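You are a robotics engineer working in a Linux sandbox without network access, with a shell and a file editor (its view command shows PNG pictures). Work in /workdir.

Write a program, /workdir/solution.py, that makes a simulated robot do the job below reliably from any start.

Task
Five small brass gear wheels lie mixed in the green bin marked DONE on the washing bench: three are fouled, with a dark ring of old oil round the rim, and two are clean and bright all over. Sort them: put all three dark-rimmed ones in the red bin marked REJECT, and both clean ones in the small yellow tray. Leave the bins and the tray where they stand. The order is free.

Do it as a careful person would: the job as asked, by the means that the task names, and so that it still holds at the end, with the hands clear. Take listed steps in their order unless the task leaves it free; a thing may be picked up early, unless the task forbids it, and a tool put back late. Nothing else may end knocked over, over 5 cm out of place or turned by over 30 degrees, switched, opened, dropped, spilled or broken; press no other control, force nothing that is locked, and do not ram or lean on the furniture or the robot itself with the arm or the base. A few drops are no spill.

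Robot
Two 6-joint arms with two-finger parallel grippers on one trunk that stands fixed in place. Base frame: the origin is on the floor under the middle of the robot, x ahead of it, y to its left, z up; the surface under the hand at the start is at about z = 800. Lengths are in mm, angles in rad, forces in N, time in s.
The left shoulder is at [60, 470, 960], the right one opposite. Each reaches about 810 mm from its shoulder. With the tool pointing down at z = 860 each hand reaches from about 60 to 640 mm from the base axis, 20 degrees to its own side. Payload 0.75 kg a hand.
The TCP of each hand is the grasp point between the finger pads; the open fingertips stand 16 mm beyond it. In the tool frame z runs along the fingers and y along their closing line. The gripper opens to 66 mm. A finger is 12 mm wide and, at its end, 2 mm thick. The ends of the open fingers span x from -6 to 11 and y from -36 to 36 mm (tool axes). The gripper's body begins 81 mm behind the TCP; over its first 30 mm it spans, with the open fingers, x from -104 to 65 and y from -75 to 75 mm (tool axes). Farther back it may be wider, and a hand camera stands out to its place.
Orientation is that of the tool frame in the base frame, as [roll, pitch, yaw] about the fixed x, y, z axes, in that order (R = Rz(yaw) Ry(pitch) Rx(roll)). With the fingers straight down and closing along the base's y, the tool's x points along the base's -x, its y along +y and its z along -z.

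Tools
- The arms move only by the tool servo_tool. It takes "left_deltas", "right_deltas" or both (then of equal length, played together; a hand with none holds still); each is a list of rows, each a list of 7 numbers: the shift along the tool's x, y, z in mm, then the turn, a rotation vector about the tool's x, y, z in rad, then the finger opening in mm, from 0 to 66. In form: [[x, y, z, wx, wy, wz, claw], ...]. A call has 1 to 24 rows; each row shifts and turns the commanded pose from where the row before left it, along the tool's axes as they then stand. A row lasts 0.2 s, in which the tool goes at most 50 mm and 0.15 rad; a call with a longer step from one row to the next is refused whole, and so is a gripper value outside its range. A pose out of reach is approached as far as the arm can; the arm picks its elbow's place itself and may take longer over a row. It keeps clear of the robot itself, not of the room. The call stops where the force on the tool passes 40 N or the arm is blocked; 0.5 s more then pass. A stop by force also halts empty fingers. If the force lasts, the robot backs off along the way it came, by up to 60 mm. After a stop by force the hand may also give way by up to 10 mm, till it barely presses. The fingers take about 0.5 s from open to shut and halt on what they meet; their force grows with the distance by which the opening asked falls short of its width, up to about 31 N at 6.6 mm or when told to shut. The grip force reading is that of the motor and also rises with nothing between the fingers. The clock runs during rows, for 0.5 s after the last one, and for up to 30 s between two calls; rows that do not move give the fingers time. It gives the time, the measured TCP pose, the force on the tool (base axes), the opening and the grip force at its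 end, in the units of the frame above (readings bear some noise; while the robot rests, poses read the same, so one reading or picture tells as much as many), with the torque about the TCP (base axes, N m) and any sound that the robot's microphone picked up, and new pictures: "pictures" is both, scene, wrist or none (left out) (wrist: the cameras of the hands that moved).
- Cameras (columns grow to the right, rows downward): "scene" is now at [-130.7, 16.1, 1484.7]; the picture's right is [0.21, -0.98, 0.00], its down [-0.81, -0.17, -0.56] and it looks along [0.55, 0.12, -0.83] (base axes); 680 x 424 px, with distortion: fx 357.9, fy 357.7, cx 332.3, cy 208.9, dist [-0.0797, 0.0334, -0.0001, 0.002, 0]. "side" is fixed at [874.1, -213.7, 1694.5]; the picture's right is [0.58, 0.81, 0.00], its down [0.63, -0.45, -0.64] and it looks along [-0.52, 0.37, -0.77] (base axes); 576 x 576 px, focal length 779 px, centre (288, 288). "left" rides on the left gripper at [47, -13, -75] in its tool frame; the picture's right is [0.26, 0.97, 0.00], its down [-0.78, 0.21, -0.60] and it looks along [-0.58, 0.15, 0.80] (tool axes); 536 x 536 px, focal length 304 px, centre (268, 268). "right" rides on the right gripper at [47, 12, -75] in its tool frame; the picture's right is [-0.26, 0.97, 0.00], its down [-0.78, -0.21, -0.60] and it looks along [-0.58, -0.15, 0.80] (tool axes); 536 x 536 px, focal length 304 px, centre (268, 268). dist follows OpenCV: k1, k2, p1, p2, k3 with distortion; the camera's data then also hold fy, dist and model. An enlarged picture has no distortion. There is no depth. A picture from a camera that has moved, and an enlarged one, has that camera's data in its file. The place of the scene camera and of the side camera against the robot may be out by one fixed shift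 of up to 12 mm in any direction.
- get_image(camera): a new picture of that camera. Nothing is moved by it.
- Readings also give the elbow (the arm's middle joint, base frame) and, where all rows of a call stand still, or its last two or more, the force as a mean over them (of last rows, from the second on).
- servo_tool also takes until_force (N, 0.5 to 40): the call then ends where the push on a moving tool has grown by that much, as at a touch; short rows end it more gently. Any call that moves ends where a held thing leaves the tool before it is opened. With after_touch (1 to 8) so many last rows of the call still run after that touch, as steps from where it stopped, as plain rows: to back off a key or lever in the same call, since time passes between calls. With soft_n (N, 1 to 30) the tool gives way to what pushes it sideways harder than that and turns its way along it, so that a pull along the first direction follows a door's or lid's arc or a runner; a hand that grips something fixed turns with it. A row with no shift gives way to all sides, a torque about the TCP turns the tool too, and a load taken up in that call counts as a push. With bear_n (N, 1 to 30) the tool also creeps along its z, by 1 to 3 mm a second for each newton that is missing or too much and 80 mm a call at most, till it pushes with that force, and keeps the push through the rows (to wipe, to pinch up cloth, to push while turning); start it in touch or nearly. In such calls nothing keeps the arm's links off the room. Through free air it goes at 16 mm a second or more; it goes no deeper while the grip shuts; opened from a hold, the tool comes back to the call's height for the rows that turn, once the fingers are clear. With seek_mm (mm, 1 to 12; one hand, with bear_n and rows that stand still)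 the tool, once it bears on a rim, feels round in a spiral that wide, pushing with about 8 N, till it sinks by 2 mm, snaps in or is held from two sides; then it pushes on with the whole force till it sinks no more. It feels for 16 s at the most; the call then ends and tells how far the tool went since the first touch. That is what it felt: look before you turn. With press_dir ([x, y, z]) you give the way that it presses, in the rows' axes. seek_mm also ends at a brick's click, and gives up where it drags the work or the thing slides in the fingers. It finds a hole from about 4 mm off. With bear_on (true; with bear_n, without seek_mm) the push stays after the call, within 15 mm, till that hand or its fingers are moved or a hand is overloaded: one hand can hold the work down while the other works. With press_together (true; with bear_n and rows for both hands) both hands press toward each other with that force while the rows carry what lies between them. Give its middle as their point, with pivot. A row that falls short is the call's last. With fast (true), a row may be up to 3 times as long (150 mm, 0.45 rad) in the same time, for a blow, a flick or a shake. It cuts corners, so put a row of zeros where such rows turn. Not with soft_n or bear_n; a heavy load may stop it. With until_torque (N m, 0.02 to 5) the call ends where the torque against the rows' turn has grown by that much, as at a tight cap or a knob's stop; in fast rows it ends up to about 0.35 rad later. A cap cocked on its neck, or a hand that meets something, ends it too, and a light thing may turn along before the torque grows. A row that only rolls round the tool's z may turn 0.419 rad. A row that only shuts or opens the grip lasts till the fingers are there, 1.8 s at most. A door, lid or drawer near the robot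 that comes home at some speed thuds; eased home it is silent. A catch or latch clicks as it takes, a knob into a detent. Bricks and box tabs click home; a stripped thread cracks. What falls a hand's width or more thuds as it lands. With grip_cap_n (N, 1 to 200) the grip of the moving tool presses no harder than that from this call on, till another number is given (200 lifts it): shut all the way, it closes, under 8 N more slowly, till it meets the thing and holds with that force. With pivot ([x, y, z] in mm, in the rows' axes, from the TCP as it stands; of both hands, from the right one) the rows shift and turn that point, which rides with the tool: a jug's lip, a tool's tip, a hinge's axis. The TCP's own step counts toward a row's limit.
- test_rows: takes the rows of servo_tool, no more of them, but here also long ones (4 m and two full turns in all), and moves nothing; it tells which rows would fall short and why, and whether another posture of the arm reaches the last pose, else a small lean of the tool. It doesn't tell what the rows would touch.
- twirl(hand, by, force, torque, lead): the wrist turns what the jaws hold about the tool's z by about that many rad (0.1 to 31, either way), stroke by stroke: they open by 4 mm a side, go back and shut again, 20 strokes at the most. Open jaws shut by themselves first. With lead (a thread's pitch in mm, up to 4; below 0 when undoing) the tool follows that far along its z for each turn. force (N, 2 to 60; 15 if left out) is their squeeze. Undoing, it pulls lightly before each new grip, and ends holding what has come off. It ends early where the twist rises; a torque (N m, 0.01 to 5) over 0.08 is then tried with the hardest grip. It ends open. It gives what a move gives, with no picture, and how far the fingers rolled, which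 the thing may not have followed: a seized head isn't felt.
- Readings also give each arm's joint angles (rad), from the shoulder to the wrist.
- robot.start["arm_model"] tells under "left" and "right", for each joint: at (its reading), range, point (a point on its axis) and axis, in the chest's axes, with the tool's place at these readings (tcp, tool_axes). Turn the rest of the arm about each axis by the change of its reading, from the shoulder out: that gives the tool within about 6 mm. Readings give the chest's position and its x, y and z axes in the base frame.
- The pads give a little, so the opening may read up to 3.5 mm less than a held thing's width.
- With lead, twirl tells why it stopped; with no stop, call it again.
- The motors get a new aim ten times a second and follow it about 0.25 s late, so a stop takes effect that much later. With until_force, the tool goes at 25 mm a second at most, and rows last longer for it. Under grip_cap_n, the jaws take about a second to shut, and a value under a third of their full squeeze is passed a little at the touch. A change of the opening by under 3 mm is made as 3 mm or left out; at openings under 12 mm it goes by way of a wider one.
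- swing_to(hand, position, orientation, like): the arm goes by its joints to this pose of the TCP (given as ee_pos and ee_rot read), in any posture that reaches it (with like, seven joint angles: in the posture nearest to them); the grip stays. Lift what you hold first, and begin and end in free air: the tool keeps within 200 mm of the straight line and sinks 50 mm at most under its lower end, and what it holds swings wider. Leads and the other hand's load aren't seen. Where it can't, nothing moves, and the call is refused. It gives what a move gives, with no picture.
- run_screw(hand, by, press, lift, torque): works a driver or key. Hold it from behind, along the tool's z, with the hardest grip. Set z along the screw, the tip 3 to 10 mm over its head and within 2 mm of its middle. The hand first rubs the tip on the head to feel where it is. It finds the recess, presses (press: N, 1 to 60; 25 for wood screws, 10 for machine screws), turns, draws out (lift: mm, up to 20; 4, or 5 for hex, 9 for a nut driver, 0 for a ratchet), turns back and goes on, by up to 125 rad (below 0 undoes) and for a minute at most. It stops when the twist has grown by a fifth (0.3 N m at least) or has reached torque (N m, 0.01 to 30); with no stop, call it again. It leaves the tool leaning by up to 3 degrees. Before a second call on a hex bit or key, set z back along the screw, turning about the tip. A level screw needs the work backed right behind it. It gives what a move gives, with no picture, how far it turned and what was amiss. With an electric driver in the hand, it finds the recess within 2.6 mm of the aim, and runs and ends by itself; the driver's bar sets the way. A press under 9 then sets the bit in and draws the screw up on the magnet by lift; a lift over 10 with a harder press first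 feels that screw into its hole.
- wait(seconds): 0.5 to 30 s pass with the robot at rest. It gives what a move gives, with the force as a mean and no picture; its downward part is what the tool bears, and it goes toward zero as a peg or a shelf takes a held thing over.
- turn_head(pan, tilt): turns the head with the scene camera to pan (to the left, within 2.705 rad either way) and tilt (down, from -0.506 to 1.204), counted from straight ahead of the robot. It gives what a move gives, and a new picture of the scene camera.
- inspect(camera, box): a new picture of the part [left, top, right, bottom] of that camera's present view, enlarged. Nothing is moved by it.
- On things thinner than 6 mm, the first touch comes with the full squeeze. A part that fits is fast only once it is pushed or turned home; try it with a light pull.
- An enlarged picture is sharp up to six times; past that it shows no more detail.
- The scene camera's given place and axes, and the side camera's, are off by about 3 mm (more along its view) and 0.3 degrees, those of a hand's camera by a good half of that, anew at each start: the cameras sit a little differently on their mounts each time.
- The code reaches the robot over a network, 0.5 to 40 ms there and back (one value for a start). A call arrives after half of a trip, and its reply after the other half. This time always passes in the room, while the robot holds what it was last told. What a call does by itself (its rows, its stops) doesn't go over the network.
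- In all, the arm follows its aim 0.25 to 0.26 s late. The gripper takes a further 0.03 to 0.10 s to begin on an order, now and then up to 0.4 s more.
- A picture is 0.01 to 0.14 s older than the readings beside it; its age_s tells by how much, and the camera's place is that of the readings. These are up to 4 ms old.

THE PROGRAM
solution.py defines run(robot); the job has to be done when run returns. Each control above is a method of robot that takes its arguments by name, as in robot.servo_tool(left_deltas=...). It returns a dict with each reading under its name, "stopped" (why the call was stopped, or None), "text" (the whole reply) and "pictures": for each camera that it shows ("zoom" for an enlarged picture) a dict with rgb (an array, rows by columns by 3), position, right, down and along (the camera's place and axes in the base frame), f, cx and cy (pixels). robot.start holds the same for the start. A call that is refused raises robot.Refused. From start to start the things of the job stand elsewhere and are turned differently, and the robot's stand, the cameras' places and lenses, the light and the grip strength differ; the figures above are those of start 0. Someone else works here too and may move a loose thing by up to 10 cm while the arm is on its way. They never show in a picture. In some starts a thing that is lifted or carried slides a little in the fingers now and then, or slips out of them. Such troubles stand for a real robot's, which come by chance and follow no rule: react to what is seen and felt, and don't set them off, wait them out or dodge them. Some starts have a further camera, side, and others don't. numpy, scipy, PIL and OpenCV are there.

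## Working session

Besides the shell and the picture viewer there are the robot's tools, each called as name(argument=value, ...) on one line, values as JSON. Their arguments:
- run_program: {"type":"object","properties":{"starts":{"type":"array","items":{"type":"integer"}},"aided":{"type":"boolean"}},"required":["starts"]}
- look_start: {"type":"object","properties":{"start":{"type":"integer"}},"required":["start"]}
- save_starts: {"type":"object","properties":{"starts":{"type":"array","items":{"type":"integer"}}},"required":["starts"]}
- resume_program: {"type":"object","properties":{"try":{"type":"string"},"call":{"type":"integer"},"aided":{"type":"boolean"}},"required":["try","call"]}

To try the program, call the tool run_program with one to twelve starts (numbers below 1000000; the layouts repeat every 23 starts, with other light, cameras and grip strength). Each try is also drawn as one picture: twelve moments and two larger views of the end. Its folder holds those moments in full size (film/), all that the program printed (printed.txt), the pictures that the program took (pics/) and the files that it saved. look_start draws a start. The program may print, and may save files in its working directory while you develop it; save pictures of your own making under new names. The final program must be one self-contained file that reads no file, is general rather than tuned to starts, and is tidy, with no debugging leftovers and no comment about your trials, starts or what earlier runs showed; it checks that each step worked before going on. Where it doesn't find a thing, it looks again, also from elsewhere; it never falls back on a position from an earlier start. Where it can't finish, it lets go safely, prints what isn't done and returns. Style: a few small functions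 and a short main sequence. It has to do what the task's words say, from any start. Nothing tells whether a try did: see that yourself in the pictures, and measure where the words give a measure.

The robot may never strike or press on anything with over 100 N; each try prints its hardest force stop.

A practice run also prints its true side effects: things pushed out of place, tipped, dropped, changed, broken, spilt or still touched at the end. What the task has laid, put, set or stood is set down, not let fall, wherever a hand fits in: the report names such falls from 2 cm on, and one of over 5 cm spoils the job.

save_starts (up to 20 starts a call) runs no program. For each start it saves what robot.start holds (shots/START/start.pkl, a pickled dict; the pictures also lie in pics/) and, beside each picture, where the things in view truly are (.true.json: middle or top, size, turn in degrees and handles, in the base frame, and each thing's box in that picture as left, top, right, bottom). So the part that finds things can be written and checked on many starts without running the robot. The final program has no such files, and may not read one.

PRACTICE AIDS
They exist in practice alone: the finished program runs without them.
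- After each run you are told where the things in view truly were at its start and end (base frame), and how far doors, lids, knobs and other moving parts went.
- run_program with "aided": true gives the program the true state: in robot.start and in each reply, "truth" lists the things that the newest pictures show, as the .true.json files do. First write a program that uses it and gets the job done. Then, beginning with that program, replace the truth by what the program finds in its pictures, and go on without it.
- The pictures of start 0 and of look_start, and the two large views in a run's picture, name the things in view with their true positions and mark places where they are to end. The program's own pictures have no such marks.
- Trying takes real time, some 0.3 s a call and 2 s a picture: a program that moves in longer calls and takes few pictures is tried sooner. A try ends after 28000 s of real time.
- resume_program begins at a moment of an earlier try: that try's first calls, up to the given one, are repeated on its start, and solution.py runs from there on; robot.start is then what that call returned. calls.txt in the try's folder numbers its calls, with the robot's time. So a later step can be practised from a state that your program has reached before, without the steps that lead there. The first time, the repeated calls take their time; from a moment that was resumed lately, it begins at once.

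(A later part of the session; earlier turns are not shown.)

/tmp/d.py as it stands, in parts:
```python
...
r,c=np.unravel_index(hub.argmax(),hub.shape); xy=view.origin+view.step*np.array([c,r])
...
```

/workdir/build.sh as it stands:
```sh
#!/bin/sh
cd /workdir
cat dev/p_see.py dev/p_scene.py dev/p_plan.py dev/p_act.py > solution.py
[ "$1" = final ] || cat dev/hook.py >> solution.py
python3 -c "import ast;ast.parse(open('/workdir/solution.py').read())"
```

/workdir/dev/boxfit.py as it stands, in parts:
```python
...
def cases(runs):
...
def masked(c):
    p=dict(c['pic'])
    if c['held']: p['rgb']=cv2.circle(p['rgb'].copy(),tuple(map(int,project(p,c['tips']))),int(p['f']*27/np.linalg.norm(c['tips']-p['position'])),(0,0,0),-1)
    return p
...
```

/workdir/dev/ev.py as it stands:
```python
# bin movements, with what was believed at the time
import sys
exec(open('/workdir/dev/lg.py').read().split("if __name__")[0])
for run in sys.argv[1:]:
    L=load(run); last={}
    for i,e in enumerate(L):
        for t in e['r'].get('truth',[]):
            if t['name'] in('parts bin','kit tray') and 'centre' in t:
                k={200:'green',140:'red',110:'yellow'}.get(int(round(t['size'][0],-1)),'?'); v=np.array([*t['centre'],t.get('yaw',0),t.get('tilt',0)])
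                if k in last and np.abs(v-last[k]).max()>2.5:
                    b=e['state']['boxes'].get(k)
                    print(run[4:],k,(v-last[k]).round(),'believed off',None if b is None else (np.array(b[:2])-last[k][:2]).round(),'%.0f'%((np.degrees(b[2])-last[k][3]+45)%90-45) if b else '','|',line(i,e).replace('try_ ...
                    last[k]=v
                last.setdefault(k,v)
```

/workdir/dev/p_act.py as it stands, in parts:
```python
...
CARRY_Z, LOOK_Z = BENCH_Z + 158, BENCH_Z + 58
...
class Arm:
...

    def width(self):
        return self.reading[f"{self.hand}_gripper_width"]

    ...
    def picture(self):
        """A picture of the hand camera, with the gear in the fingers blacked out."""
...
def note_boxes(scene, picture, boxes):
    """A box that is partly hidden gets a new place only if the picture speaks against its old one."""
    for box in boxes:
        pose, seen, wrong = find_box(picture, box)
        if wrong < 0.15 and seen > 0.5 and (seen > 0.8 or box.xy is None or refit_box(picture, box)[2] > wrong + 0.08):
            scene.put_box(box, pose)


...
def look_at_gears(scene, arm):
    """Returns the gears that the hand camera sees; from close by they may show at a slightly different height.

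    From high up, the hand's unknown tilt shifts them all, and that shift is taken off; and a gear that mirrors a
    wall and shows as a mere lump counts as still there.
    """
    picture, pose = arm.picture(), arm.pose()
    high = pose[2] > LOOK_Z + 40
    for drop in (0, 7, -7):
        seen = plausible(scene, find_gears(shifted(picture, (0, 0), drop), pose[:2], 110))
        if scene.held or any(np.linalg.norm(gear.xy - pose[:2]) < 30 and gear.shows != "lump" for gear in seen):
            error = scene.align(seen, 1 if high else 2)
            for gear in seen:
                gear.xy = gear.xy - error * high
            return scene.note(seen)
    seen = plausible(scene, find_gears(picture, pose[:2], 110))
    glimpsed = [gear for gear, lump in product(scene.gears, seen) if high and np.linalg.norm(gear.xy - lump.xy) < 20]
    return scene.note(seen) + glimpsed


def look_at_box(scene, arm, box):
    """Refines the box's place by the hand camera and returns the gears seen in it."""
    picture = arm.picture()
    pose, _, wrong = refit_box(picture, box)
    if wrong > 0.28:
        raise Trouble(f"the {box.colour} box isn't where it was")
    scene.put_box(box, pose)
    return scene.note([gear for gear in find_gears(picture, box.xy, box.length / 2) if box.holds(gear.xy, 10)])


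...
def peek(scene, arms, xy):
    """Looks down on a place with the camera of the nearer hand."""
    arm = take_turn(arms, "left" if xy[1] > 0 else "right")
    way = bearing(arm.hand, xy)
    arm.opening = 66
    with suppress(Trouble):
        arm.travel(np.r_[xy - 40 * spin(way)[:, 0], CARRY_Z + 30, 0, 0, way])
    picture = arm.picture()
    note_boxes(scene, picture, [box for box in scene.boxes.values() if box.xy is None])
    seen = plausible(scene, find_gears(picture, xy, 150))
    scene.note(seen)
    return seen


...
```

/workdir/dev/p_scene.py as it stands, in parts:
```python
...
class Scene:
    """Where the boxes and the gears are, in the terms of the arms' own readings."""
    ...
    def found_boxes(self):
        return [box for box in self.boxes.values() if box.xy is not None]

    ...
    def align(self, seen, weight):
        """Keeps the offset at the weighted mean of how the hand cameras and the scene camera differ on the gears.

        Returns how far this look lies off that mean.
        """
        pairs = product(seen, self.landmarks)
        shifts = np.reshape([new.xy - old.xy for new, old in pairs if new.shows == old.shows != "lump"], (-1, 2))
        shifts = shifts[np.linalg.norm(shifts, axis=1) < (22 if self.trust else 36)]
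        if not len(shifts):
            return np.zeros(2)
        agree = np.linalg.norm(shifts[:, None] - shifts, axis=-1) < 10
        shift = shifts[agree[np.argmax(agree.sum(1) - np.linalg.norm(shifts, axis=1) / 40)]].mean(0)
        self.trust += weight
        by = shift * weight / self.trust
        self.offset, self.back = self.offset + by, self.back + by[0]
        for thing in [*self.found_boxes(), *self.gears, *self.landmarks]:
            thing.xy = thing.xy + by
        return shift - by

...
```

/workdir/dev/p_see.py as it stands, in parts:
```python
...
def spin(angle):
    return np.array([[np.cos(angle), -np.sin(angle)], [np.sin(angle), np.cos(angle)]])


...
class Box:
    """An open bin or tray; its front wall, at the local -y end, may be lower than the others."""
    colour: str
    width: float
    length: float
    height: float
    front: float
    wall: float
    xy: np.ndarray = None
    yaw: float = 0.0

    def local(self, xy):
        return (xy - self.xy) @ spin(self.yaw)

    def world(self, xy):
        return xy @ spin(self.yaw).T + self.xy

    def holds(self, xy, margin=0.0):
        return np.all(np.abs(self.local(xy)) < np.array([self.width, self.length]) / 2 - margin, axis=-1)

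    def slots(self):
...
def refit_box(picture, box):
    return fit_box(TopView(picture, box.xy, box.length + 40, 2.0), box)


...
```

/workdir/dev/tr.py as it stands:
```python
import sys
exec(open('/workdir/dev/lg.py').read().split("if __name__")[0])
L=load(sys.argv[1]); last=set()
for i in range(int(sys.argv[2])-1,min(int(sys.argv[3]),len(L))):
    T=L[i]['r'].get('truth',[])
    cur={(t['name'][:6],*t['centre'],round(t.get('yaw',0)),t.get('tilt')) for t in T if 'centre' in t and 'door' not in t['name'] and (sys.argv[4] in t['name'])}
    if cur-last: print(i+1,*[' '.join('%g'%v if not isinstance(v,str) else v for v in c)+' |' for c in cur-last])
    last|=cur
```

```bash
cd /workdir && python3 dev/ev.py 016_start106 016_start107 016_start109 014_start61 014_start62 014_start63 014_start64 014_start65 014_start66 014_start67 014_start68 014_start69 014_start70 014_start71 014_start72 | cut -c1-230
```

```text
start106 yellow [-2.  5.  0.  0.  0.] believed off [-7. -6.] 4 | 88 l put_down/rise n10 aim[358. -54. 958.] [  9. -15. -59.] s538 err[-21.  36. -25.] F[ -0.   2. -10.] 10 w41.8
start106 green [-6.  1.  0.  0.  0.] believed off [-8. -3.] -0 | 113 l pick_up/set_opening n3 aim[508. 128. 805.] [ 14. -16. -57.] s492 err[12.  2. 16.] F[ 6. -1. 10.] 12 w50.2
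start107 red [-4.  0.  1.  0.  1.] believed off [-10.   6.] 6 | 112 r put_down/lower n4 aim[365. 138. 814.] [ 5. 27. 98.] s589 err[ 8. -3.  7.] F[ -9. -20.   8.] 24 w34.3
start107 red [-3.  0. -1. -1. -1.] believed off [-6.  6.] 6 | 115 r put_down/set_opening n3 aim[356. 135. 813.] [ 5. 27. 98.] s582 err[17. -1.  8.] F[ 5. -1.  5.] 7 w41.4
start109 yellow [-17.  -7.  25.   0.  31.] believed off [-34.  -7.] -4 | 98 r put_down/lower n5 aim[ 468. -473.  807.] [  -1.   -3. -151.] s417 err[ 8.  2. 16.] F[ 7.  1. 16.] 17 w31.7
start109 yellow [ 4.  2. -3.  0. -5.] believed off [-17.  -0.] -4 | 99 r put_down/lower n1 aim[ 462. -473.  796.] [  -1.   -3. -151.] s409 err[17.  2. 24.] F[17.  2. 28.] 33 w31.7
start109 yellow [  3.   6. -13.   4. -16.] believed off [-21.  -2.] -4 | 100 r put_down/set_opening n3 aim[ 462. -473.  796.] [  -1.   -3. -151.] s409 err[13.  2. 19.] F[ 4.  1. 17.] 18 w41.2
start109 yellow [-13.   6.  -9.  10. -10.] believed off [-24.  -8.] -8 | 101 r put_down/rise n10 aim[ 462. -473.  958.] [  -1.   -3. -151.] s460 err[  0.   6. -12.] F[-1. -1. -9.] 9 w41.9
start109 red [-4. -1.  0.  1.  0.] believed off [-13.  -8.] -2 | 124 r put_down/set_opening n3 aim[404.  40. 817.] [ 8.  7. 13.] s582 err[ 4. -4. -5.] F[ -8. -15.   0.] 17 w42.2
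start109 red [-6. -2.  0.  1.  0.] believed off [-9. -7.] -3 | 125 r put_down/rise n9 aim[404.  40. 958.] [11. 10. 13.] s565 err[-24. -24. -25.] F[17. 28.  3.] 33 w42.2
start109 red [-10.  -8.   0.   3.   0.] believed off [ -4. -23.] -6 | 175 r put_down/rise n9 aim[418.  77. 958.] [ 6. 27. 77.] s533 err[-15. -66. -23.] F[15. 20. -0.] 25 w42.2
start109 yellow [-6.  3.  0.  1.  0.] believed off [-0.  7.] -15 | 227 r put_down/rise n9 aim[ 505. -418.  958.] [15. 26. 58.] s412 err[-41. -63. -11.] F[  0.   0. -10.] 10 w42.2
start61 red [-2.  3.  0.  0.  0.] believed off [-8.  1.] -1 | 159 l hover/travel/rise n9 aim[472.  34. 958.] [  9.  -8. -52.] s565 err[-17.  19. -19.] F[ 20. -20.   1.] 29 w35.4
start62 red [-2. -3.  0.  0.  0.] believed off [-7. 13.] -2 | 75 r put_down/rise n9 aim[371.  84. 958.] [ 9. 15. 43.] s565 err[-20. -38. -24.] F[10. 18. -1.] 20 w42.2
start62 red [-3. -3.  0.  0.  0.] believed off [-2. 10.] -1 | 123 r put_down/rise n10 aim[370.  55. 958.] [ 2. 15. 43.] s565 err[ -4. -36. -20.] F[12. 19.  0.] 23 w42.2
start63 red [-4. -2.  0.  0.  0.] believed off [ -6. -18.] -4 | 49 r put_down/set_opening n3 aim[440. -13. 817.] [  7.   7. 103.] s563 err[ 2.  0. -4.] F[18. 21.  4.] 28 w41.3
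start63 red [-3. -2.  0.  0.  0.] believed off [ -2. -16.] -4 | 50 r put_down/rise n9 aim[440. -13. 958.] [  8.   8. 103.] s565 err[-16. -19. -19.] F[20. 23.  2.] 31 w42.0
start63 red [-4. -1.  0.  2.  0.] believed off [-9. -3.] -2 | 78 r put_down/rise n8 aim[403.  44. 958.] [12. 10. 12.] s565 err[-28. -25. -22.] F[15. 24.  1.] 29 w42.3
start70 yellow [-3. -1.  0.  0.  0.] believed off [-4. -8.] -1 | 175 r put_down/rise n9 aim[ 499. -359.  958.] [  8. -27. -88.] s512 err[-22.  65. -17.] F[-2. -2. -9.] 9 w42.1
start71 yellow [-6. -1.  0.  0.  0.] believed off [-2.  2.] 0 | 165 r put_down/rise n8 aim[598. -44. 958.] [30. 24. 51.] s483 err[-79. -61. -15.] F[13. 12. -2.] 18 w41.9
```

```bash
cd /workdir && cat > dev/t_free3.py <<'EOF'
import sys,time
exec(open('/workdir/dev/boxfit.py').read().split("if __name__=='__main__':\n    ims")[0])
exec(open('/workdir/dev/p_act.py').read())
rng=np.random.default_rng(0); E={}
runs=[r.split('/')[-1] for a in sys.argv[1:] for r in sorted(glob.glob('/workdir/runs/'+a))]
for c in cases(runs):
    if not c['high']: continue
    p=masked(c); g=c['true'].copy(); per=np.pi/2 if c['k']=='yellow' else np.pi
    g[2]=c['known'][2]+(g[2]-c['known'][2]+per/2)%per-per/2
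    for d in (0,35,70):
        start=c['known'].copy() if d==0 else np.r_[g[:2]+d*spin(rng.uniform(0,7))[0],g[2]+rng.choice([-.15,.15])]
        out=[]
        for new in (0,1):
            sc=Scene(); b=sc.boxes[c['k']]; b.xy,b.yaw=start[:2].copy(),start[2]
            if new and refit_box(p,b)[2]>0.1: note_boxes(sc,p,[b])
            pose,_,wrong=refit_box(p,b)
            P=per if c['k']=='yellow' else 2*np.pi
            out+=[np.linalg.norm(pose[:2]-g[:2]) if wrong<=0.28 else -1, abs(np.degrees((pose[2]-g[2]+P/2)%P-P/2))]
        E.setdefault((c['k'],d),[]).append(out)
        if d==0 and (abs(out[0]-out[2])>4 or abs(out[1]-out[3])>4): print(c['tag'],c['k'],np.round(out))
for k,v in sorted(E.items()):
    v=np.array(v)
    print(k,len(v),*[f"| {n}: refused {(v[:,i]<0).sum()} err {np.percentile(np.r_[v[v[:,i]>=0,i],0],[50,90,100]).round()} yaw {np.percentile(v[:,i+1],[50,90,100]).round()}" for n,i in(('old',0),('new',2))])
EOF
(python3 dev/t_free3.py '014_start6*' > /tmp/a1 & python3 dev/t_free3.py '014_start7*' '016*' '012_start4*' > /tmp/a2; wait); cat /tmp/a1 /tmp/a2
```

```text
62:113 red [ 8.  1. 38.  7.]
63:115 yellow [ 7.  2. 23. 11.]
63:125 yellow [20.  6. 36. 14.]
67:135 yellow [11.  1. 20.  7.]
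('red', 0) 59 | old: refused 0 err [ 8. 14. 18.] yaw [2. 4. 6.] | new: refused 0 err [ 8. 14. 38.] yaw [2. 4. 7.]
('red', 35) 59 | old: refused 1 err [20. 29. 35.] yaw [ 5. 10. 15.] | new: refused 1 err [15. 29. 35.] yaw [  3.  10. 179.]
('red', 70) 59 | old: refused 50 err [62. 67. 70.] yaw [10. 14. 17.] | new: refused 12 err [11. 39. 70.] yaw [  4.  48. 179.]
('yellow', 0) 38 | old: refused 0 err [ 7. 11. 20.] yaw [2. 3. 6.] | new: refused 0 err [ 7. 12. 36.] yaw [ 2.  4. 14.]
('yellow', 35) 38 | old: refused 23 err [22. 28. 32.] yaw [ 9. 10. 12.] | new: refused 2 err [ 8. 15. 36.] yaw [ 2.  7. 14.]
('yellow', 70) 38 | old: refused 37 err [26. 47. 52.] yaw [ 9. 10. 12.] | new: refused 2 err [ 8. 15. 36.] yaw [ 2.  8. 14.]
109:64 yellow [-1.  6. 16.  6.]
109:67 yellow [-1.  5. 14.  5.]
109:93 yellow [37.  4. 12.  5.]
109:103 yellow [ 9. 18. 10.  5.]
109:220 yellow [ 8. 18. 20.  8.]
109:229 yellow [16. 12. 26.  8.]
('red', 0) 60 | old: refused 0 err [ 6. 12. 18.] yaw [1. 4. 9.] | new: refused 0 err [ 6. 12. 18.] yaw [1. 4. 9.]
('red', 35) 60 | old: refused 5 err [19. 29. 37.] yaw [ 7.  9. 14.] | new: refused 4 err [12. 29. 37.] yaw [  4.  27. 180.]
('red', 70) 60 | old: refused 47 err [57. 65. 65.] yaw [ 8. 12. 18.] | new: refused 16 err [10. 33. 65.] yaw [  5. 176. 180.]
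('yellow', 0) 42 | old: refused 2 err [ 7. 12. 37.] yaw [ 1.  6. 18.] | new: refused 0 err [ 8. 13. 26.] yaw [1. 6. 8.]
('yellow', 35) 42 | old: refused 24 err [20. 29. 30.] yaw [ 9. 10. 11.] | new: refused 5 err [ 8. 15. 30.] yaw [ 2.  8. 10.]
('yellow', 70) 42 | old: refused 42 err [0. 0. 0.] yaw [ 9. 10. 12.] | new: refused 6 err [ 8. 13. 26.] yaw [ 2.  9. 12.]
```

```bash
cd /workdir && python3 - <<'EOF'
import re
def sub(path, a, b):
    s=open(path).read(); assert s.count(a)==1,(path,a,s.count(a)); open(path,'w').write(s.replace(a,b))
sub('dev/p_see.py', """    yaw: float = 0.0

    def local""", """    yaw: float = 0.0
    hidden: bool = False  # from the scene camera: it was found by a hand's camera, and only roughly

    def local""")
sub('dev/p_scene.py', """        for thing in [*self.found_boxes(), *self.gears, *self.landmarks]:
""", """        for thing in [*(box for box in self.found_boxes() if not box.hidden), *self.gears, *self.landmarks]:
""")
sub('dev/p_act.py', """    def width(self):
""", """    def is_high(self):
        return self.pose()[2] > LOOK_Z + 40

    def width(self):
""")
sub('dev/p_act.py', """    picture, pose = arm.picture(), arm.pose()
    high = pose[2] > LOOK_Z + 40
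""", """    picture, pose, high = arm.picture(), arm.pose(), arm.is_high()
""")
sub('dev/p_act.py', """    picture = arm.picture()
    pose, _, wrong = refit_box(picture, box)
    if wrong > 0.28:
""", """    picture = arm.picture()
    if arm.is_high() and refit_box(picture, box)[2] > (0.1 if box.hidden else 0.28):
        note_boxes(scene, picture, [box])
    pose, _, wrong = refit_box(picture, box)
    if wrong > 0.28:
""")
sub('dev/p_act.py', """    note_boxes(scene, picture, [box for box in scene.boxes.values() if box.xy is None])
""", """    for box in scene.boxes.values():
        if box.xy is None:
            note_boxes(scene, picture, [box])
            box.hidden = box.xy is not None
""")
EOF
./build.sh && python3 -c "
print([ (s, s%23) for s in (132,155,178,130,131)])"
```

```text
[(132, 17), (155, 17), (178, 17), (130, 15), (131, 16)]
```

run_program(starts=[109,132,155], aided=true)

```text
start 109: the program ran to its end; ended at 685 s after 421 calls; force stops 3, the hardest at 48 N; side effects: none; picture: runs/017_start109/film.png
truly, at the start (base frame, mm): oily pinion middle [455.0, -218.0, 812.0], turned 90.0 degrees; inspection reject bin top [431.0, 55.0, 804.0], turned -164.0 degrees; oily pinion middle [405.0, -188.0, 812.0], turned 90.0 degrees; oily pinion middle [505.0, -248.0, 812.0], turned 90.0 degrees; brass pinion middle [405.0, -248.0, 812.0], turned 90.0 degrees; first kit tray top [516.0, -458.0, 803.0], turned 113.0 degrees; brass pinion middle [505.0, -188.0, 812.0], turned 90.0 degrees; drying cabinet door middle [628.0, -361.0, 1000.0], turned to 0.0 degrees (shut 0.0, open 110.0); drying heat dial middle [636.0, -605.0, 1025.0], turned to 0.0 degrees (shut 0.0, open 120.0); kit tray middle [516.0, -458.0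, 820.0], turned 111.0 degrees; parts bin middle [455.0, -218.0, 845.0], turned -90.0 degrees; cleaner lid middle [738.0, 340.0, 953.0], turned to -0.0 degrees (shut 0.0, open 100.0)
truly, at the end (base frame, mm): oily pinion middle [393.0, 39.0, 812.0], turned 107.0 degrees; inspection reject bin top [408.0, 42.0, 804.0], turned -161.0 degrees; oily pinion middle [393.0, 86.0, 812.0], turned 9.0 degrees; oily pinion middle [417.0, -7.0, 812.0], turned -117.0 degrees; brass pinion middle [509.0, -469.0, 811.0], turned 49.0 degrees; first kit tray top [514.0, -458.0, 803.0], turned 114.0 degrees; brass pinion middle [517.0, -433.0, 811.0], turned 84.0 degrees; kit tray middle [514.0, -458.0, 820.0], turned 112.0 degrees; drying heat dial middle [636.0, -605.0, 1025.0], turned to 0.0 degrees (shut 0.0, open 120.0); drying cabinet power switch middle [636.0, -715.0, 1025.0], turned to 0.0 degrees (shut 0.0, open 90.0); side panel middle [505.0, 840.0, 815.0], turned -90.0 degrees
truly, parts that move: drying cabinet door turns from 0 (shut) to 110 (open) degrees: 0 at the start, 0 to 0 on the way, 0 at the end; drying heat dial turns from 0 (shut) to 120 (open) degrees: 0 at the start, 0 to 0 on the way, 0 at the end; cleaner lid turns from 0 (shut) to 100 (open) degrees: -0 at the start, -0 to -0 on the way, -0 at the end; wash button slides from 0 (shut) to 4 (open) mm: -0 at the start, -0 to -0 on the way, -0 at the end; ultrasonic cleaner power switch turns from 0 (shut) to 90 (open) degrees: 0 at the start, 0 to 0 on the way, 0 at the end; wash time dial turns from 0 (shut) to 60 (open) degrees: 0 at the start, 0 to 0 on the way, 0 at the end; washing bench second drawer slides from 0 (shut) to 331 (open) mm: 0 at the start, 0 to 0 on the way, 0 at the end; washing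 bench first drawer slides from 0 (shut) to 331 (open) mm: 0 at the start, 0 to 0 on the way, 0 at the end
34 right clean [ 478. -195.] -> yellow 
59 right fouled [ 393. -187.] -> red 
Trouble: the fouled gear has moved.
69 right fouled [ 441. -224.] -> red 
97 right fouled [ 495. -258.] -> red 
126 right clean [ 396. -248.] -> yellow 
   STOP call 138 stopped in row 1 (right hand): the force on the tool passed its limit at 48 N (the readings are from after the stop); the commanded pose is now the me
Trouble: the right hand was stopped.
144 right clean [ 398. -250.] -> yellow 
165 right fouled [ 363. -159.] -> red 
Trouble: the fouled gear isn't where it was.
181 left fouled [ 346. -138.] -> red 
Trouble: the fouled gear isn't where it was.
197 right fouled [ 346. -138.] -> red 
Trouble: something is in the way of the right hand.
229 right fouled [ 340. -164.] -> red 
Trouble: the right hand has no room to get there.
236 left fouled [ 336. -150.] -> red 
Trouble: the left hand has no room to get there.
243 right fouled [ 362. -186.] -> red 
Trouble: the fouled gear isn't where it was.
258 right fouled [ 337. -150.] -> red 
Trouble: the right hand missed the gear.
277 right fouled [ 336. -172.] -> red 
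   STOP call 286 stopped in row 1 (right hand): the force on the tool passed its limit at 48 N (the readings are from after the stop); the commanded pose is now the me
Trouble: the right hand was stopped.
293 right fouled [ 351. -152.] -> red 
Trouble: the right hand has no room to get there.
300 right fouled [ 340. -139.] -> red 
Trouble: the right hand missed the gear.
317 right fouled [ 332. -149.] -> red 
Trouble: the fouled gear isn't where it was.
338 right fouled [ 341. -143.] -> red 
   STOP call 348 stopped in row 1 (right hand): the force on the tool passed its limit at 40 N (the readings are from after the stop); the commanded pose is now the me
Trouble: the right hand was stopped.
354 right fouled [ 351. -155.] -> red 
Trouble: the right hand has no room to get there.
361 right fouled [ 342. -136.] -> red 
Trouble: the fouled gear has moved.
373 right fouled [ 357. -184.] -> red 
Trouble: the fouled gear isn't where it was.
390 right fouled [ 341. -139.] -> red 
Done: 3 of 3 fouled gears are in the red box.
Done: 2 of 2 clean gears are in the yellow box.

start 132: the program ran to its end; ended at 181 s after 130 calls; force stops 0; side effects: none; picture: runs/017_start132/film.png
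truly, at the start (base frame, mm): oily pinion middle [455.0, -218.0, 812.0], turned 90.0 degrees; inspection reject bin top [431.0, 55.0, 804.0], turned -164.0 degrees; oily pinion middle [405.0, -188.0, 812.0], turned 90.0 degrees; oily pinion middle [505.0, -248.0, 812.0], turned 90.0 degrees; brass pinion middle [405.0, -248.0, 812.0], turned 90.0 degrees; first kit tray top [516.0, -458.0, 803.0], turned 113.0 degrees; brass pinion middle [505.0, -188.0, 812.0], turned 90.0 degrees; parts bin middle [431.0, 55.0, 835.0], turned -164.0 degrees; parts bin middle [455.0, -218.0, 845.0], turned -90.0 degrees; drying cabinet door middle [628.0, -361.0, 1000.0], turned to 0.0 degrees (shut 0.0, open 110.0); ultrasonic cleaner power switch middle [686.0, 30.0, 957.0], turned to 0.0 degrees (shut 0.0, open 90.0); wash button middle [692.0, 145.0, 962.0], slid to -0.0 (shut 0.0, open 4.0); washing bench first drawer middle [498.0, 70.0, 676.0], slid to 0.0 (shut 0.0, open 331.0); wash time dial middle [686.0, 90.0, 882.0], turned to 0.0 degrees (shut 0.0, open 60.0)
truly, at the end (base frame, mm): oily pinion middle [407.0, 46.0, 812.0], turned 91.0 degrees; inspection reject bin top [420.0, 47.0, 804.0], turned -163.0 degrees; oily pinion middle [429.0, -16.0, 812.0], turned 85.0 degrees; oily pinion middle [424.0, 126.0, 812.0], turned -163.0 degrees; brass pinion middle [483.0, -456.0, 811.0], turned 50.0 degrees; first kit tray top [511.0, -457.0, 803.0], turned 114.0 degrees; brass pinion middle [523.0, -433.0, 811.0], turned 75.0 degrees; kit tray middle [511.0, -457.0, 820.0], turned 112.0 degrees; drying heat dial middle [636.0, -605.0, 1025.0], turned to 0.0 degrees (shut 0.0, open 120.0); drying cabinet power switch middle [636.0, -715.0, 1025.0], turned to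 0.0 degrees (shut 0.0, open 90.0); side panel middle [505.0, 840.0, 815.0], turned -90.0 degrees; sponge middle [430.0, -930.0, 816.0]
truly, parts that move: drying cabinet door turns from 0 (shut) to 110 (open) degrees: 0 at the start, 0 to 0 on the way, 0 at the end; ultrasonic cleaner power switch turns from 0 (shut) to 90 (open) degrees: 0 at the start, 0 to 0 on the way, 0 at the end; wash button slides from 0 (shut) to 4 (open) mm: -0 at the start, -0 to -0 on the way, -0 at the end; washing bench first drawer slides from 0 (shut) to 331 (open) mm: 0 at the start, 0 to 0 on the way, 0 at the end; wash time dial turns from 0 (shut) to 60 (open) degrees: 0 at the start, 0 to 0 on the way, 0 at the end; drying heat dial turns from 0 (shut) to 120 (open) degrees: 0 at the start, 0 to 0 on the way, 0 at the end; drying cabinet power switch turns from 0 (shut) to 90 (open) degrees: 0 at the start, 0 to 0 on the way, 0 at the end; washing bench second drawer slides from 0 (shut) to 331 (open) mm: 0 at the start, 0 to 0 on the way, 0 at the end
6 right clean [ 401. -250.] -> yellow 
31 right fouled [ 405. -196.] -> red 
56 right fouled [ 445. -231.] -> red 
79 right fouled [ 490. -261.] -> red 
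   STOP call 96 stopped in row 5 (right hand): the held thing left the tool; the commanded pose is now the measured one
Trouble: the gear slipped out of the right hand.
102 right clean [ 495. -199.] -> yellow 
Trouble: the clean gear isn't seen where it was set down.
Done: 3 of 3 fouled gears are in the red box.
Done: 2 of 2 clean gears are in the yellow box.

start 155: the program ran to its end; ended at 203 s after 141 calls; force stops 0; side effects: none; picture: runs/017_start155/film.png
truly, at the start (base frame, mm): oily pinion middle [455.0, -218.0, 812.0], turned 90.0 degrees; inspection reject bin top [431.0, 55.0, 804.0], turned -164.0 degrees; oily pinion middle [405.0, -188.0, 812.0], turned 90.0 degrees; oily pinion middle [505.0, -248.0, 812.0], turned 90.0 degrees; brass pinion middle [405.0, -248.0, 812.0], turned 90.0 degrees; first kit tray top [516.0, -458.0, 803.0], turned 113.0 degrees; brass pinion middle [505.0, -188.0, 812.0], turned 90.0 degrees; drying cabinet door middle [628.0, -361.0, 1000.0], turned to 0.0 degrees (shut 0.0, open 110.0); parts bin middle [455.0, -218.0, 845.0], turned -90.0 degrees; cleaner lid middle [738.0, 340.0, 953.0], turned to -0.0 degrees (shut 0.0, open 100.0); kit tray middle [516.0, -458.0, 820.0], turned 111.0 degrees
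truly, at the end (base frame, mm): oily pinion middle [437.0, -9.0, 812.0], turned 77.0 degrees; inspection reject bin top [427.0, 50.0, 804.0], turned -164.0 degrees; oily pinion middle [400.0, 43.0, 812.0], turned 14.0 degrees; oily pinion middle [496.0, -260.0, 812.0], turned 87.0 degrees; brass pinion middle [529.0, -460.0, 811.0], turned 127.0 degrees; first kit tray top [512.0, -457.0, 803.0], turned 113.0 degrees; brass pinion middle [487.0, -447.0, 811.0], turned -113.0 degrees; kit tray middle [512.0, -457.0, 820.0], turned 111.0 degrees; drying heat dial middle [636.0, -605.0, 1025.0], turned to 0.0 degrees (shut 0.0, open 120.0); drying cabinet power switch middle [636.0, -715.0, 1025.0], turned to 0.0 degrees (shut 0.0, open 90.0); side panel middle [505.0, 840.0, 815.0], turned -90.0 degrees; sponge middle [430.0, -930.0, 816.0]
truly, parts that move: drying cabinet door turns from 0 (shut) to 110 (open) degrees: 0 at the start, 0 to 0 on the way, 0 at the end; cleaner lid turns from 0 (shut) to 100 (open) degrees: -0 at the start, -0 to -0 on the way, -0 at the end; drying heat dial turns from 0 (shut) to 120 (open) degrees: 0 at the start, 0 to 0 on the way, 0 at the end; drying cabinet power switch turns from 0 (shut) to 90 (open) degrees: 0 at the start, 0 to 0 on the way, 0 at the end; ultrasonic cleaner power switch turns from 0 (shut) to 90 (open) degrees: 0 at the start, 0 to 0 on the way, 0 at the end; wash time dial turns from 0 (shut) to 60 (open) degrees: 0 at the start, 0 to 0 on the way, 0 at the end; wash button slides from 0 (shut) to 4 (open) mm: -0 at the start, -0 to -0 on the way, -0 at the end; washing bench second drawer slides from 0 (shut) to 331 (open) mm: 0 at the start, 0 to 0 on the way, 0 at the end
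18 right clean [ 511. -182.] -> yellow 
42 right fouled [ 451. -223.] -> red 
67 right fouled [ 406. -177.] -> red 
90 right fouled [ 490. -258.] -> red 
   STOP call 100 stopped in row 6 (right hand): the held thing left the tool; the commanded pose is now the measured one
Trouble: the gear slipped out of the right hand.
111 right clean [ 391. -245.] -> yellow 
Done: 3 of 3 fouled gears are in the red box.
Done: 2 of 2 clean gears are in the yellow box.
```

```bash
cd /workdir && python3 dev/lg.py 017_start155 88 141 | cut -c1-200; cat dev/st.py; python3 dev/st.py 017_start155 95 141
```

```text
88 r put_down/rise n8 aim[415.  33. 958.] [12. 10.  7.] s565 err[-27. -23. -20.] F[18. 27.  4.] 33 w42.1
89 r put_down/set_opening n3 aim[415.  33. 958.] [12. 10.  7.] s565 err[-28. -23. -20.] F[18. 28.  4.] 33 w66.0
90 get_image put_down/look/look_at_box/picture
91 r pick_up/hover/travel n11 aim[ 490. -258.  958.] [  7. -12. -58.] s522 err[-15.  31. -15.] F[19. 14.  1.] 24 w51.0
92 get_image pick_up/hover/look/look_at_gears/picture
93 r pick_up n7 aim[ 489. -252.  854.] [  6.  -8. -57.] s487 err[-2.  8.  6.] F[4. 3. 5.] 7 w51.0
94 get_image pick_up/look/look_at_gears/picture
95 r pick_up/lower n1 aim[ 494. -258.  854.] [  6.  -8. -57.] s488 err[-3.  8.  3.] F[1. 2. 6.] 6 w51.0
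96 r pick_up/lower n5 aim[ 495. -259.  807.] [  6.  -8. -57.] s482 err[1. 5. 5.] F[3. 3. 6.] 8 w51.0
97 r pick_up/lower n1 aim[ 495. -261.  808.] [  6.  -8. -57.] s481 err[1. 5. 3.] F[5. 3. 4.] 8 w51.0
98 get_image pick_up/picture
99 r pick_up/set_opening n3 aim[ 495. -261.  808.] [  6.  -8. -57.] s481 err[1. 4. 3.] F[6. 5. 7.] 11 w32.8
100 r hover/travel/rise n9 aim[ 495. -261.  958.] [  6.  -8. -57.] s519 err[-11.  10. -74.] F[6. 5. 2.] 8 w6.6 STOP
    stopped in row 6 (right hand): the held thing left the tool; the commanded pose is now the measured one
101 r park/travel/rise n5 aim[ 488. -260.  958.] [  4.  -9. -57.] s526 err[-10.  19. -16.] F[-2. -2. -9.] 10 w6.6
102 r take_turn/park/travel n11 aim[ 230. -600. 1050.] [0. 0. 0.] s369 err[-1.  1. -6.] F[-0.  2. -9.] 9 w6.6
103 get_image take_stock/survey/scene_picture
104 inspect take_stock/survey/zoom_on
105 inspect take_stock/survey/zoom_on
106 inspect take_stock/survey/zoom_on
107 r take_stock/peek/travel n8 aim[ 453. -466.  988.] [0. 0. 1.] s459 err[-5. -1.  3.] F[-16.  -0.  -4.] 17 w65.5
108 get_image take_stock/peek/picture
109 r take_turn/park/travel n8 aim[ 230. -600. 1050.] [0. 0. 0.] s369 err[ 4. -0. -3.] F[11. -7.  6.] 14 w65.5
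110 l take_stock/peek/travel n16 aim[395.  70. 988.] [  1.  -1. -50.] s565 err[-2.  7. -1.] F[-18.  21. -10.] 29 w66.0
111 get_image take_stock/peek/picture
112 l take_turn/park/travel n16 aim[ 230.  600. 1050.] [0. 0. 0.] s369 err[-1. -2. -2.] F[ -8.  -7. -10.] 15 w66.0
113 r pick_up/hover/travel n14 aim[ 391. -245.  958.] [ -0.  -0. -83.] s453 err[-2. -2.  3.] F[-13. -10.  -5.] 17 w50.5
114 get_image pick_up/hover/look/look_at_gears/picture
115 r pick_up n7 aim[ 389. -247.  854.] [ -1.  -0. -91.] s414 err[3. 2. 9.] F[3. 2. 6.] 7 w50.5
116 get_image pick_up/look/look_at_gears/picture
117 r pick_up/lower n1 aim[ 395. -254.  854.] [ -1.  -0. -91.] s415 err[2. 2. 7.] F[2. 1. 6.] 7 w50.5
118 r pick_up/lower n5 aim[ 396. -255.  806.] [ -1.  -0. -91.] s406 err[3. 2. 9.] F[4. 3. 6.] 8 w50.5
119 r pick_up/lower n1 aim[ 394. -254.  803.] [ -1.  -0. -91.] s404 err[4. 2. 9.] F[4. 2. 8.] 10 w50.6
120 get_image pick_up/picture
121 r pick_up/set_opening n3 aim[ 394. -254.  803.] [ -1.  -0. -91.] s404 err[4. 2. 9.] F[0. 1. 8.] 8 w34.4
122 r hover/travel/rise n9 aim[ 394. -254.  958.] [ -1.  -0. -91.] s453 err[ -1.  -1. -14.] F[ -0.  -0. -11.] 11 w34.3
123 r put_down/hover/travel n11 aim[ 499. -484.  958.] [   4.   -2. -155.] s461 err[-15.   7.   1.] F[-17.   1.  -5.] 18 w34.3
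124 get_image put_down/hover/scene_picture
125 get_image put_down/hover/look/look_at_box/picture
126 r put_down/hover/travel n16 aim[ 522. -466.  958.] [ 19. -17. -56.] s408 err[-47.  41.  -7.] F[16.  4. -2.] 17 w34.3
127 r put_down n7 aim[ 522. -466.  858.] [ 19. -17. -56.] s399 err[-10.  14.   6.] F[0. 0. 5.] 5 w34.3
128 get_image put_down/look/look_at_box/picture
129 r put_down/lower n1 aim[ 516. -470.  858.] [ 19. -17. -56.] s393 err[-10.  13.  -2.] F[11.  3.  1.] 11 w34.3
130 r put_down/lower n5 aim[ 520. -471.  811.] [ 19. -17. -56.] s398 err[-1.  1.  6.] F[-14.  -1.   9.] 17 w34.2
131 r put_down/lower n1 aim[ 521. -469.  811.] [ 19. -17. -56.] s400 err[-0. -1.  6.] F[-17.  -3.   6.] 18 w34.2
132 r put_down/lower n1 aim[ 520. -467.  811.] [ 19. -17. -56.] s399 err[ 0. -3.  6.] F[-15.  -5.   6.] 17 w34.2
133 r put_down/set_opening n3 aim[ 520. -467.  811.] [ 19. -17. -56.] s399 err[ 2. -1.  7.] F[-4. -1.  7.] 8 w42.2
134 r put_down/rise n9 aim[ 520. -467.  958.] [ 19. -17. -56.] s406 err[-50.  40. -12.] F[ -0.  -1. -10.] 10 w42.2
135 r put_down/set_opening n3 aim[ 520. -467.  958.] [ 19. -17. -56.] s406 err[-50.  40. -10.] F[ 7.  1. -4.] 8 w66.0
136 get_image put_down/look/look_at_box/picture
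137 r take_turn/park/travel n10 aim[ 230. -600. 1050.] [0. 0. 0.] s369 err[ 1.  1. -7.] F[ -2.   3. -10.] 11 w66.0
138 get_image take_stock/survey/scene_picture
139 inspect take_stock/survey/zoom_on
140 inspect take_stock/survey/zoom_on
141 inspect take_stock/survey/zoom_on
# the known gears whenever they change
import sys
exec(open('/workdir/dev/lg.py').read().split("if __name__")[0])
L=load(sys.argv[1]); last=None
for i,e in enumerate(L[:-1]):
    if not int(sys.argv[2])<=i+1<=int(sys.argv[3]): continue
    st=L[i+1]['state']
    G=[(g[0],g[1],(g+('?',))[2]) for g in st['gears']]; s=' '.join(f"{k[0]}{sh[0]}({xy[0]:.0f},{xy[1]:.0f})" for k,xy,sh in G)
    key=[(k,sh,tuple((xy/15).round())) for k,xy,sh in G]
    if key!=last and e['name']!='servo_tool': print(line(i,e)[:70],'|',s)
    if e['name']!='servo_tool': last=key
98 get_image pick_up/picture | fr(501,-257) ct(391,-244) ct(489,-430) fr(422,-24) fr(393,29)
103 get_image take_stock/survey/scene_picture | ct(391,-245) ct(488,-454) fr(422,-24) fr(393,29)
106 inspect take_stock/survey/zoom_on | ct(391,-245) ct(490,-459) fr(422,-24) fr(396,43)
108 get_image take_stock/peek/picture | ct(391,-245) ct(485,-438) fr(422,-24) fr(396,43)
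111 get_image take_stock/peek/picture | ct(391,-245) ct(485,-438) fr(422,-24) fr(408,39) fr(447,-13)
116 get_image pick_up/look/look_at_gears/picture | ct(398,-252) ct(485,-438) fr(422,-24) fr(408,39) fr(447,-13)
124 get_image put_down/hover/scene_picture | ct(485,-438) fr(422,-24) fr(408,39) fr(447,-13)
125 get_image put_down/hover/look/look_at_box/picture | ct(489,-434) fr(422,-24) fr(408,39) fr(447,-13)
128 get_image put_down/look/look_at_box/picture | ct(485,-453) fr(422,-24) fr(408,39) fr(447,-13)
136 get_image put_down/look/look_at_box/picture | ct(471,-443) fr(422,-24) fr(408,39) fr(447,-13) ct(507,-459)
138 get_image take_stock/survey/scene_picture | ct(484,-460) fr(422,-24) fr(408,39) fr(447,-13) ct(520,-475)
```

View /workdir/runs/017_start155/film.png

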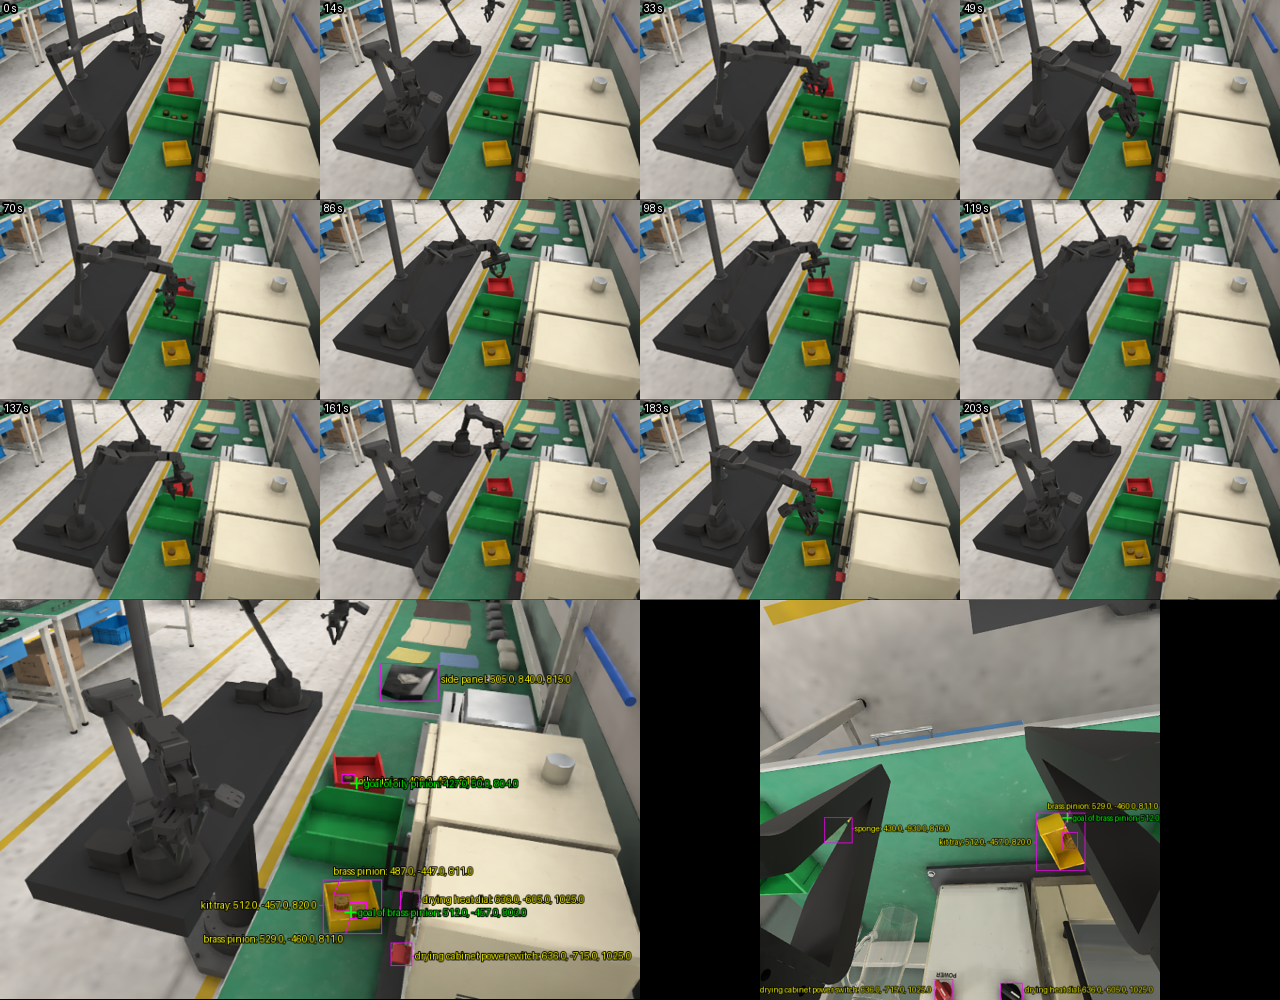

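```bash
cd /workdir && python3 dev/tr.py 017_start109 1 421 pinion | cut -c1-170 | head -70; python3 dev/ev.py 017_start109 | cut -c1-200
```

```text
1 oily p 455 -218 812 90 0 | brass  505 -188 812 90 0 | oily p 505 -248 812 90 0 | oily p 405 -188 812 90 0 | brass  405 -248 812 90 0 |
44 brass  500 -183 812 89 0 |
45 brass  473 -217 935 88 2 |
46 brass  477 -431 941 134 20 |
49 brass  468 -482 941 90 6 |
50 brass  500 -442 856 91 8 |
52 brass  501 -446 851 90 7 |
53 brass  521 -435 812 89 4 |
54 brass  523 -435 812 89 4 |
55 brass  523 -435 812 88 4 |
56 brass  523 -435 811 88 0 |
57 brass  517 -433 811 84 0 |
62 oily p 362 -155 812 89 0 |
63 oily p 361 -155 812 89 0 |
64 oily p 358 -153 812 89 0 |
79 oily p 455 -217 812 90 0 |
83 oily p 454 -214 812 90 1 |
84 oily p 442 -221 941 88 4 |
85 oily p 396 14 956 106 11 |
87 oily p 396 15 956 106 12 |
88 oily p 408 42 857 105 8 |
90 oily p 409 50 858 105 8 |
91 oily p 413 58 820 105 9 |
92 oily p 412 55 814 105 7 |
93 oily p 412 54 814 105 6 |
94 oily p 411 53 812 105 0 |
95 oily p 408 50 812 107 0 |
107 oily p 506 -248 812 90 0 |
108 oily p 507 -248 812 90 0 |
111 oily p 505 -250 813 90 2 |
112 oily p 476 -224 941 88 5 |
113 oily p 418 -20 954 -117 20 |
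114 oily p 416 -16 954 -114 21 |
117 oily p 426 13 853 -112 20 |
119 oily p 436 1 847 -112 20 |
120 oily p 439 7 817 -112 16 |
121 oily p 440 6 814 -115 9 |
122 oily p 437 5 814 -115 9 |
123 oily p 437 5 812 -116 0 |
124 oily p 403 46 812 106 0 | oily p 425 -1 812 -119 0 |
134 brass  405 -249 812 90 0 |
137 brass  407 -247 812 90 1 |
138 brass  407 -247 812 91 0 |
152 brass  403 -247 813 88 2 |
153 brass  402 -252 944 86 3 |
154 brass  485 -449 955 45 10 |
157 brass  487 -457 957 49 11 |
158 brass  503 -461 865 51 12 |
160 brass  502 -472 863 50 12 |
161 brass  508 -471 820 51 11 |
162 brass  509 -469 811 49 0 |
206 oily p 359 -151 812 89 1 |
207 oily p 359 -149 812 90 2 |
209 oily p 358 -153 812 90 0 |
213 oily p 358 -150 814 90 9 |
214 oily p 359 -149 816 90 16 |
216 oily p 355 -154 812 90 0 |
221 oily p 356 -151 817 90 17 |
222 oily p 357 -149 819 92 27 |
224 oily p 350 -165 812 89 0 |
266 oily p 352 -165 812 89 0 |
267 oily p 353 -165 812 89 0 |
271 oily p 355 -165 812 89 0 |
284 oily p 355 -164 812 88 0 |
285 oily p 355 -160 819 88 10 |
286 oily p 355 -155 812 87 0 |
287 oily p 354 -157 812 88 0 |
344 oily p 354 -155 812 88 0 |
345 oily p 355 -153 817 88 6 |
346 oily p 355 -153 815 88 3 |
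start109 red [-3.  0.  0.  1.  0.] believed off [-12.  -6.] -2 | 93 r put_down/lower n1 aim[405.  40. 819.] [ 8.  8. 15.] s579 err[ 6. -1. -9.] F[19. 27.  2.] 33 w34.0
start109 red [-4. -2.  0.  2.  0.] believed off [-9. -6.] -3 | 95 r put_down/rise n8 aim[405.  40. 958.] [10. 11. 15.] s565 err[-22. -27. -23.] F[17. 28.  4.] 33 w41.9
start109 red [-5. -4.  0. -2.  0.] believed off [  0. -22.] -4 | 124 r put_down/rise n9 aim[430. -12. 958.] [  3.  11. 106.] s565 err[ -6. -25. -23.] F[21. 25.  2.] 33 w41.9
start109 green [-4. -3.  0.  0.  0.] believed off [-5. -5.] 0 | 224 r park/travel/rise n9 aim[ 336. -173.  958.] [-28.  21. 154.] s510 err[ 73. -54. -15.] F[ -2.  -0. -10.] 10 w50.8
start109 green [4. 0. 0. 0. 0.] believed off [-5. -4.] 0 | 267 r pick_up/lower n1 aim[ 330. -172.  811.] [37.  0. -0.] s329 err[-0.  0.  2.] F[ -8. -10.   3.] 14 w50.8
start109 green [ 1. 10. 16. -1. 10.] believed off [-3. -4.] 0 | 285 r pick_up/lower n4 aim[ 350. -162.  810.] [-17.   6. 181.] s456 err[10. -2. 20.] F[-2. -9. 27.] 29 w49.8
start109 green [ -2.   0. -15.  -1. -10.] believed off [ -4. -14.] 1 | 286 r pick_up/lower n1 aim[ 341. -163.  798.] [-17.   6. 181.] s448 err[19. -3. 28.] F[-2. -0. -1.] 3 w51.2 STOP
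start109 green [ 0.  6.  9. -1.  6.] believed off [-3. -5.] -0 | 345 r pick_up/lower n4 aim[ 358. -158.  810.] [-19.   4.  -2.] s474 err[ 3.  0. 15.] F[ 1. -4. 19.] 19 w49.5
start109 green [ 0. -2. -4.  0. -3.] believed off [ -3. -11.] 1 | 346 r pick_up/lower n1 aim[ 349. -159.  800.] [-19.   4.  -2.] s466 err[13. -0. 21.] F[11. -4. 25.] 28 w47.5
start109 green [ 0. -1. -4.  0. -2.] believed off [-3. -9.] 1 | 347 r pick_up/lower n1 aim[ 340. -158.  795.] [-19.   4.  -2.] s459 err[22. -2. 24.] F[19. -1. 27.] 33 w46.9
start109 green [-3.  4. -2. -1. -1.] believed off [-5. -5.] 0 | 397 r pick_up/lower n4 aim[ 349. -153.  810.] [-17.   8. 176.] s456 err[ 6. -1.  9.] F[ 3. -1. 10.] 10 w50.5
start109 green [-6. -1.  0.  1.  0.] believed off [-2. -9.] 1 | 402 r hover/travel/rise n9 aim[ 337. -154.  958.] [-17.   8. 176.] s504 err[ 37. -19. -16.] F[ -2.  -1. -11.] 11 w34.3
start109 red [-11.  -7.   0.   2.   0.] believed off [-10. -13.] -3 | 414 r put_down/rise n9 aim[400.  81. 958.] [ 1. 26. 93.] s553 err[ -2. -61. -19.] F[18. 22.  0.] 29 w42.2
```

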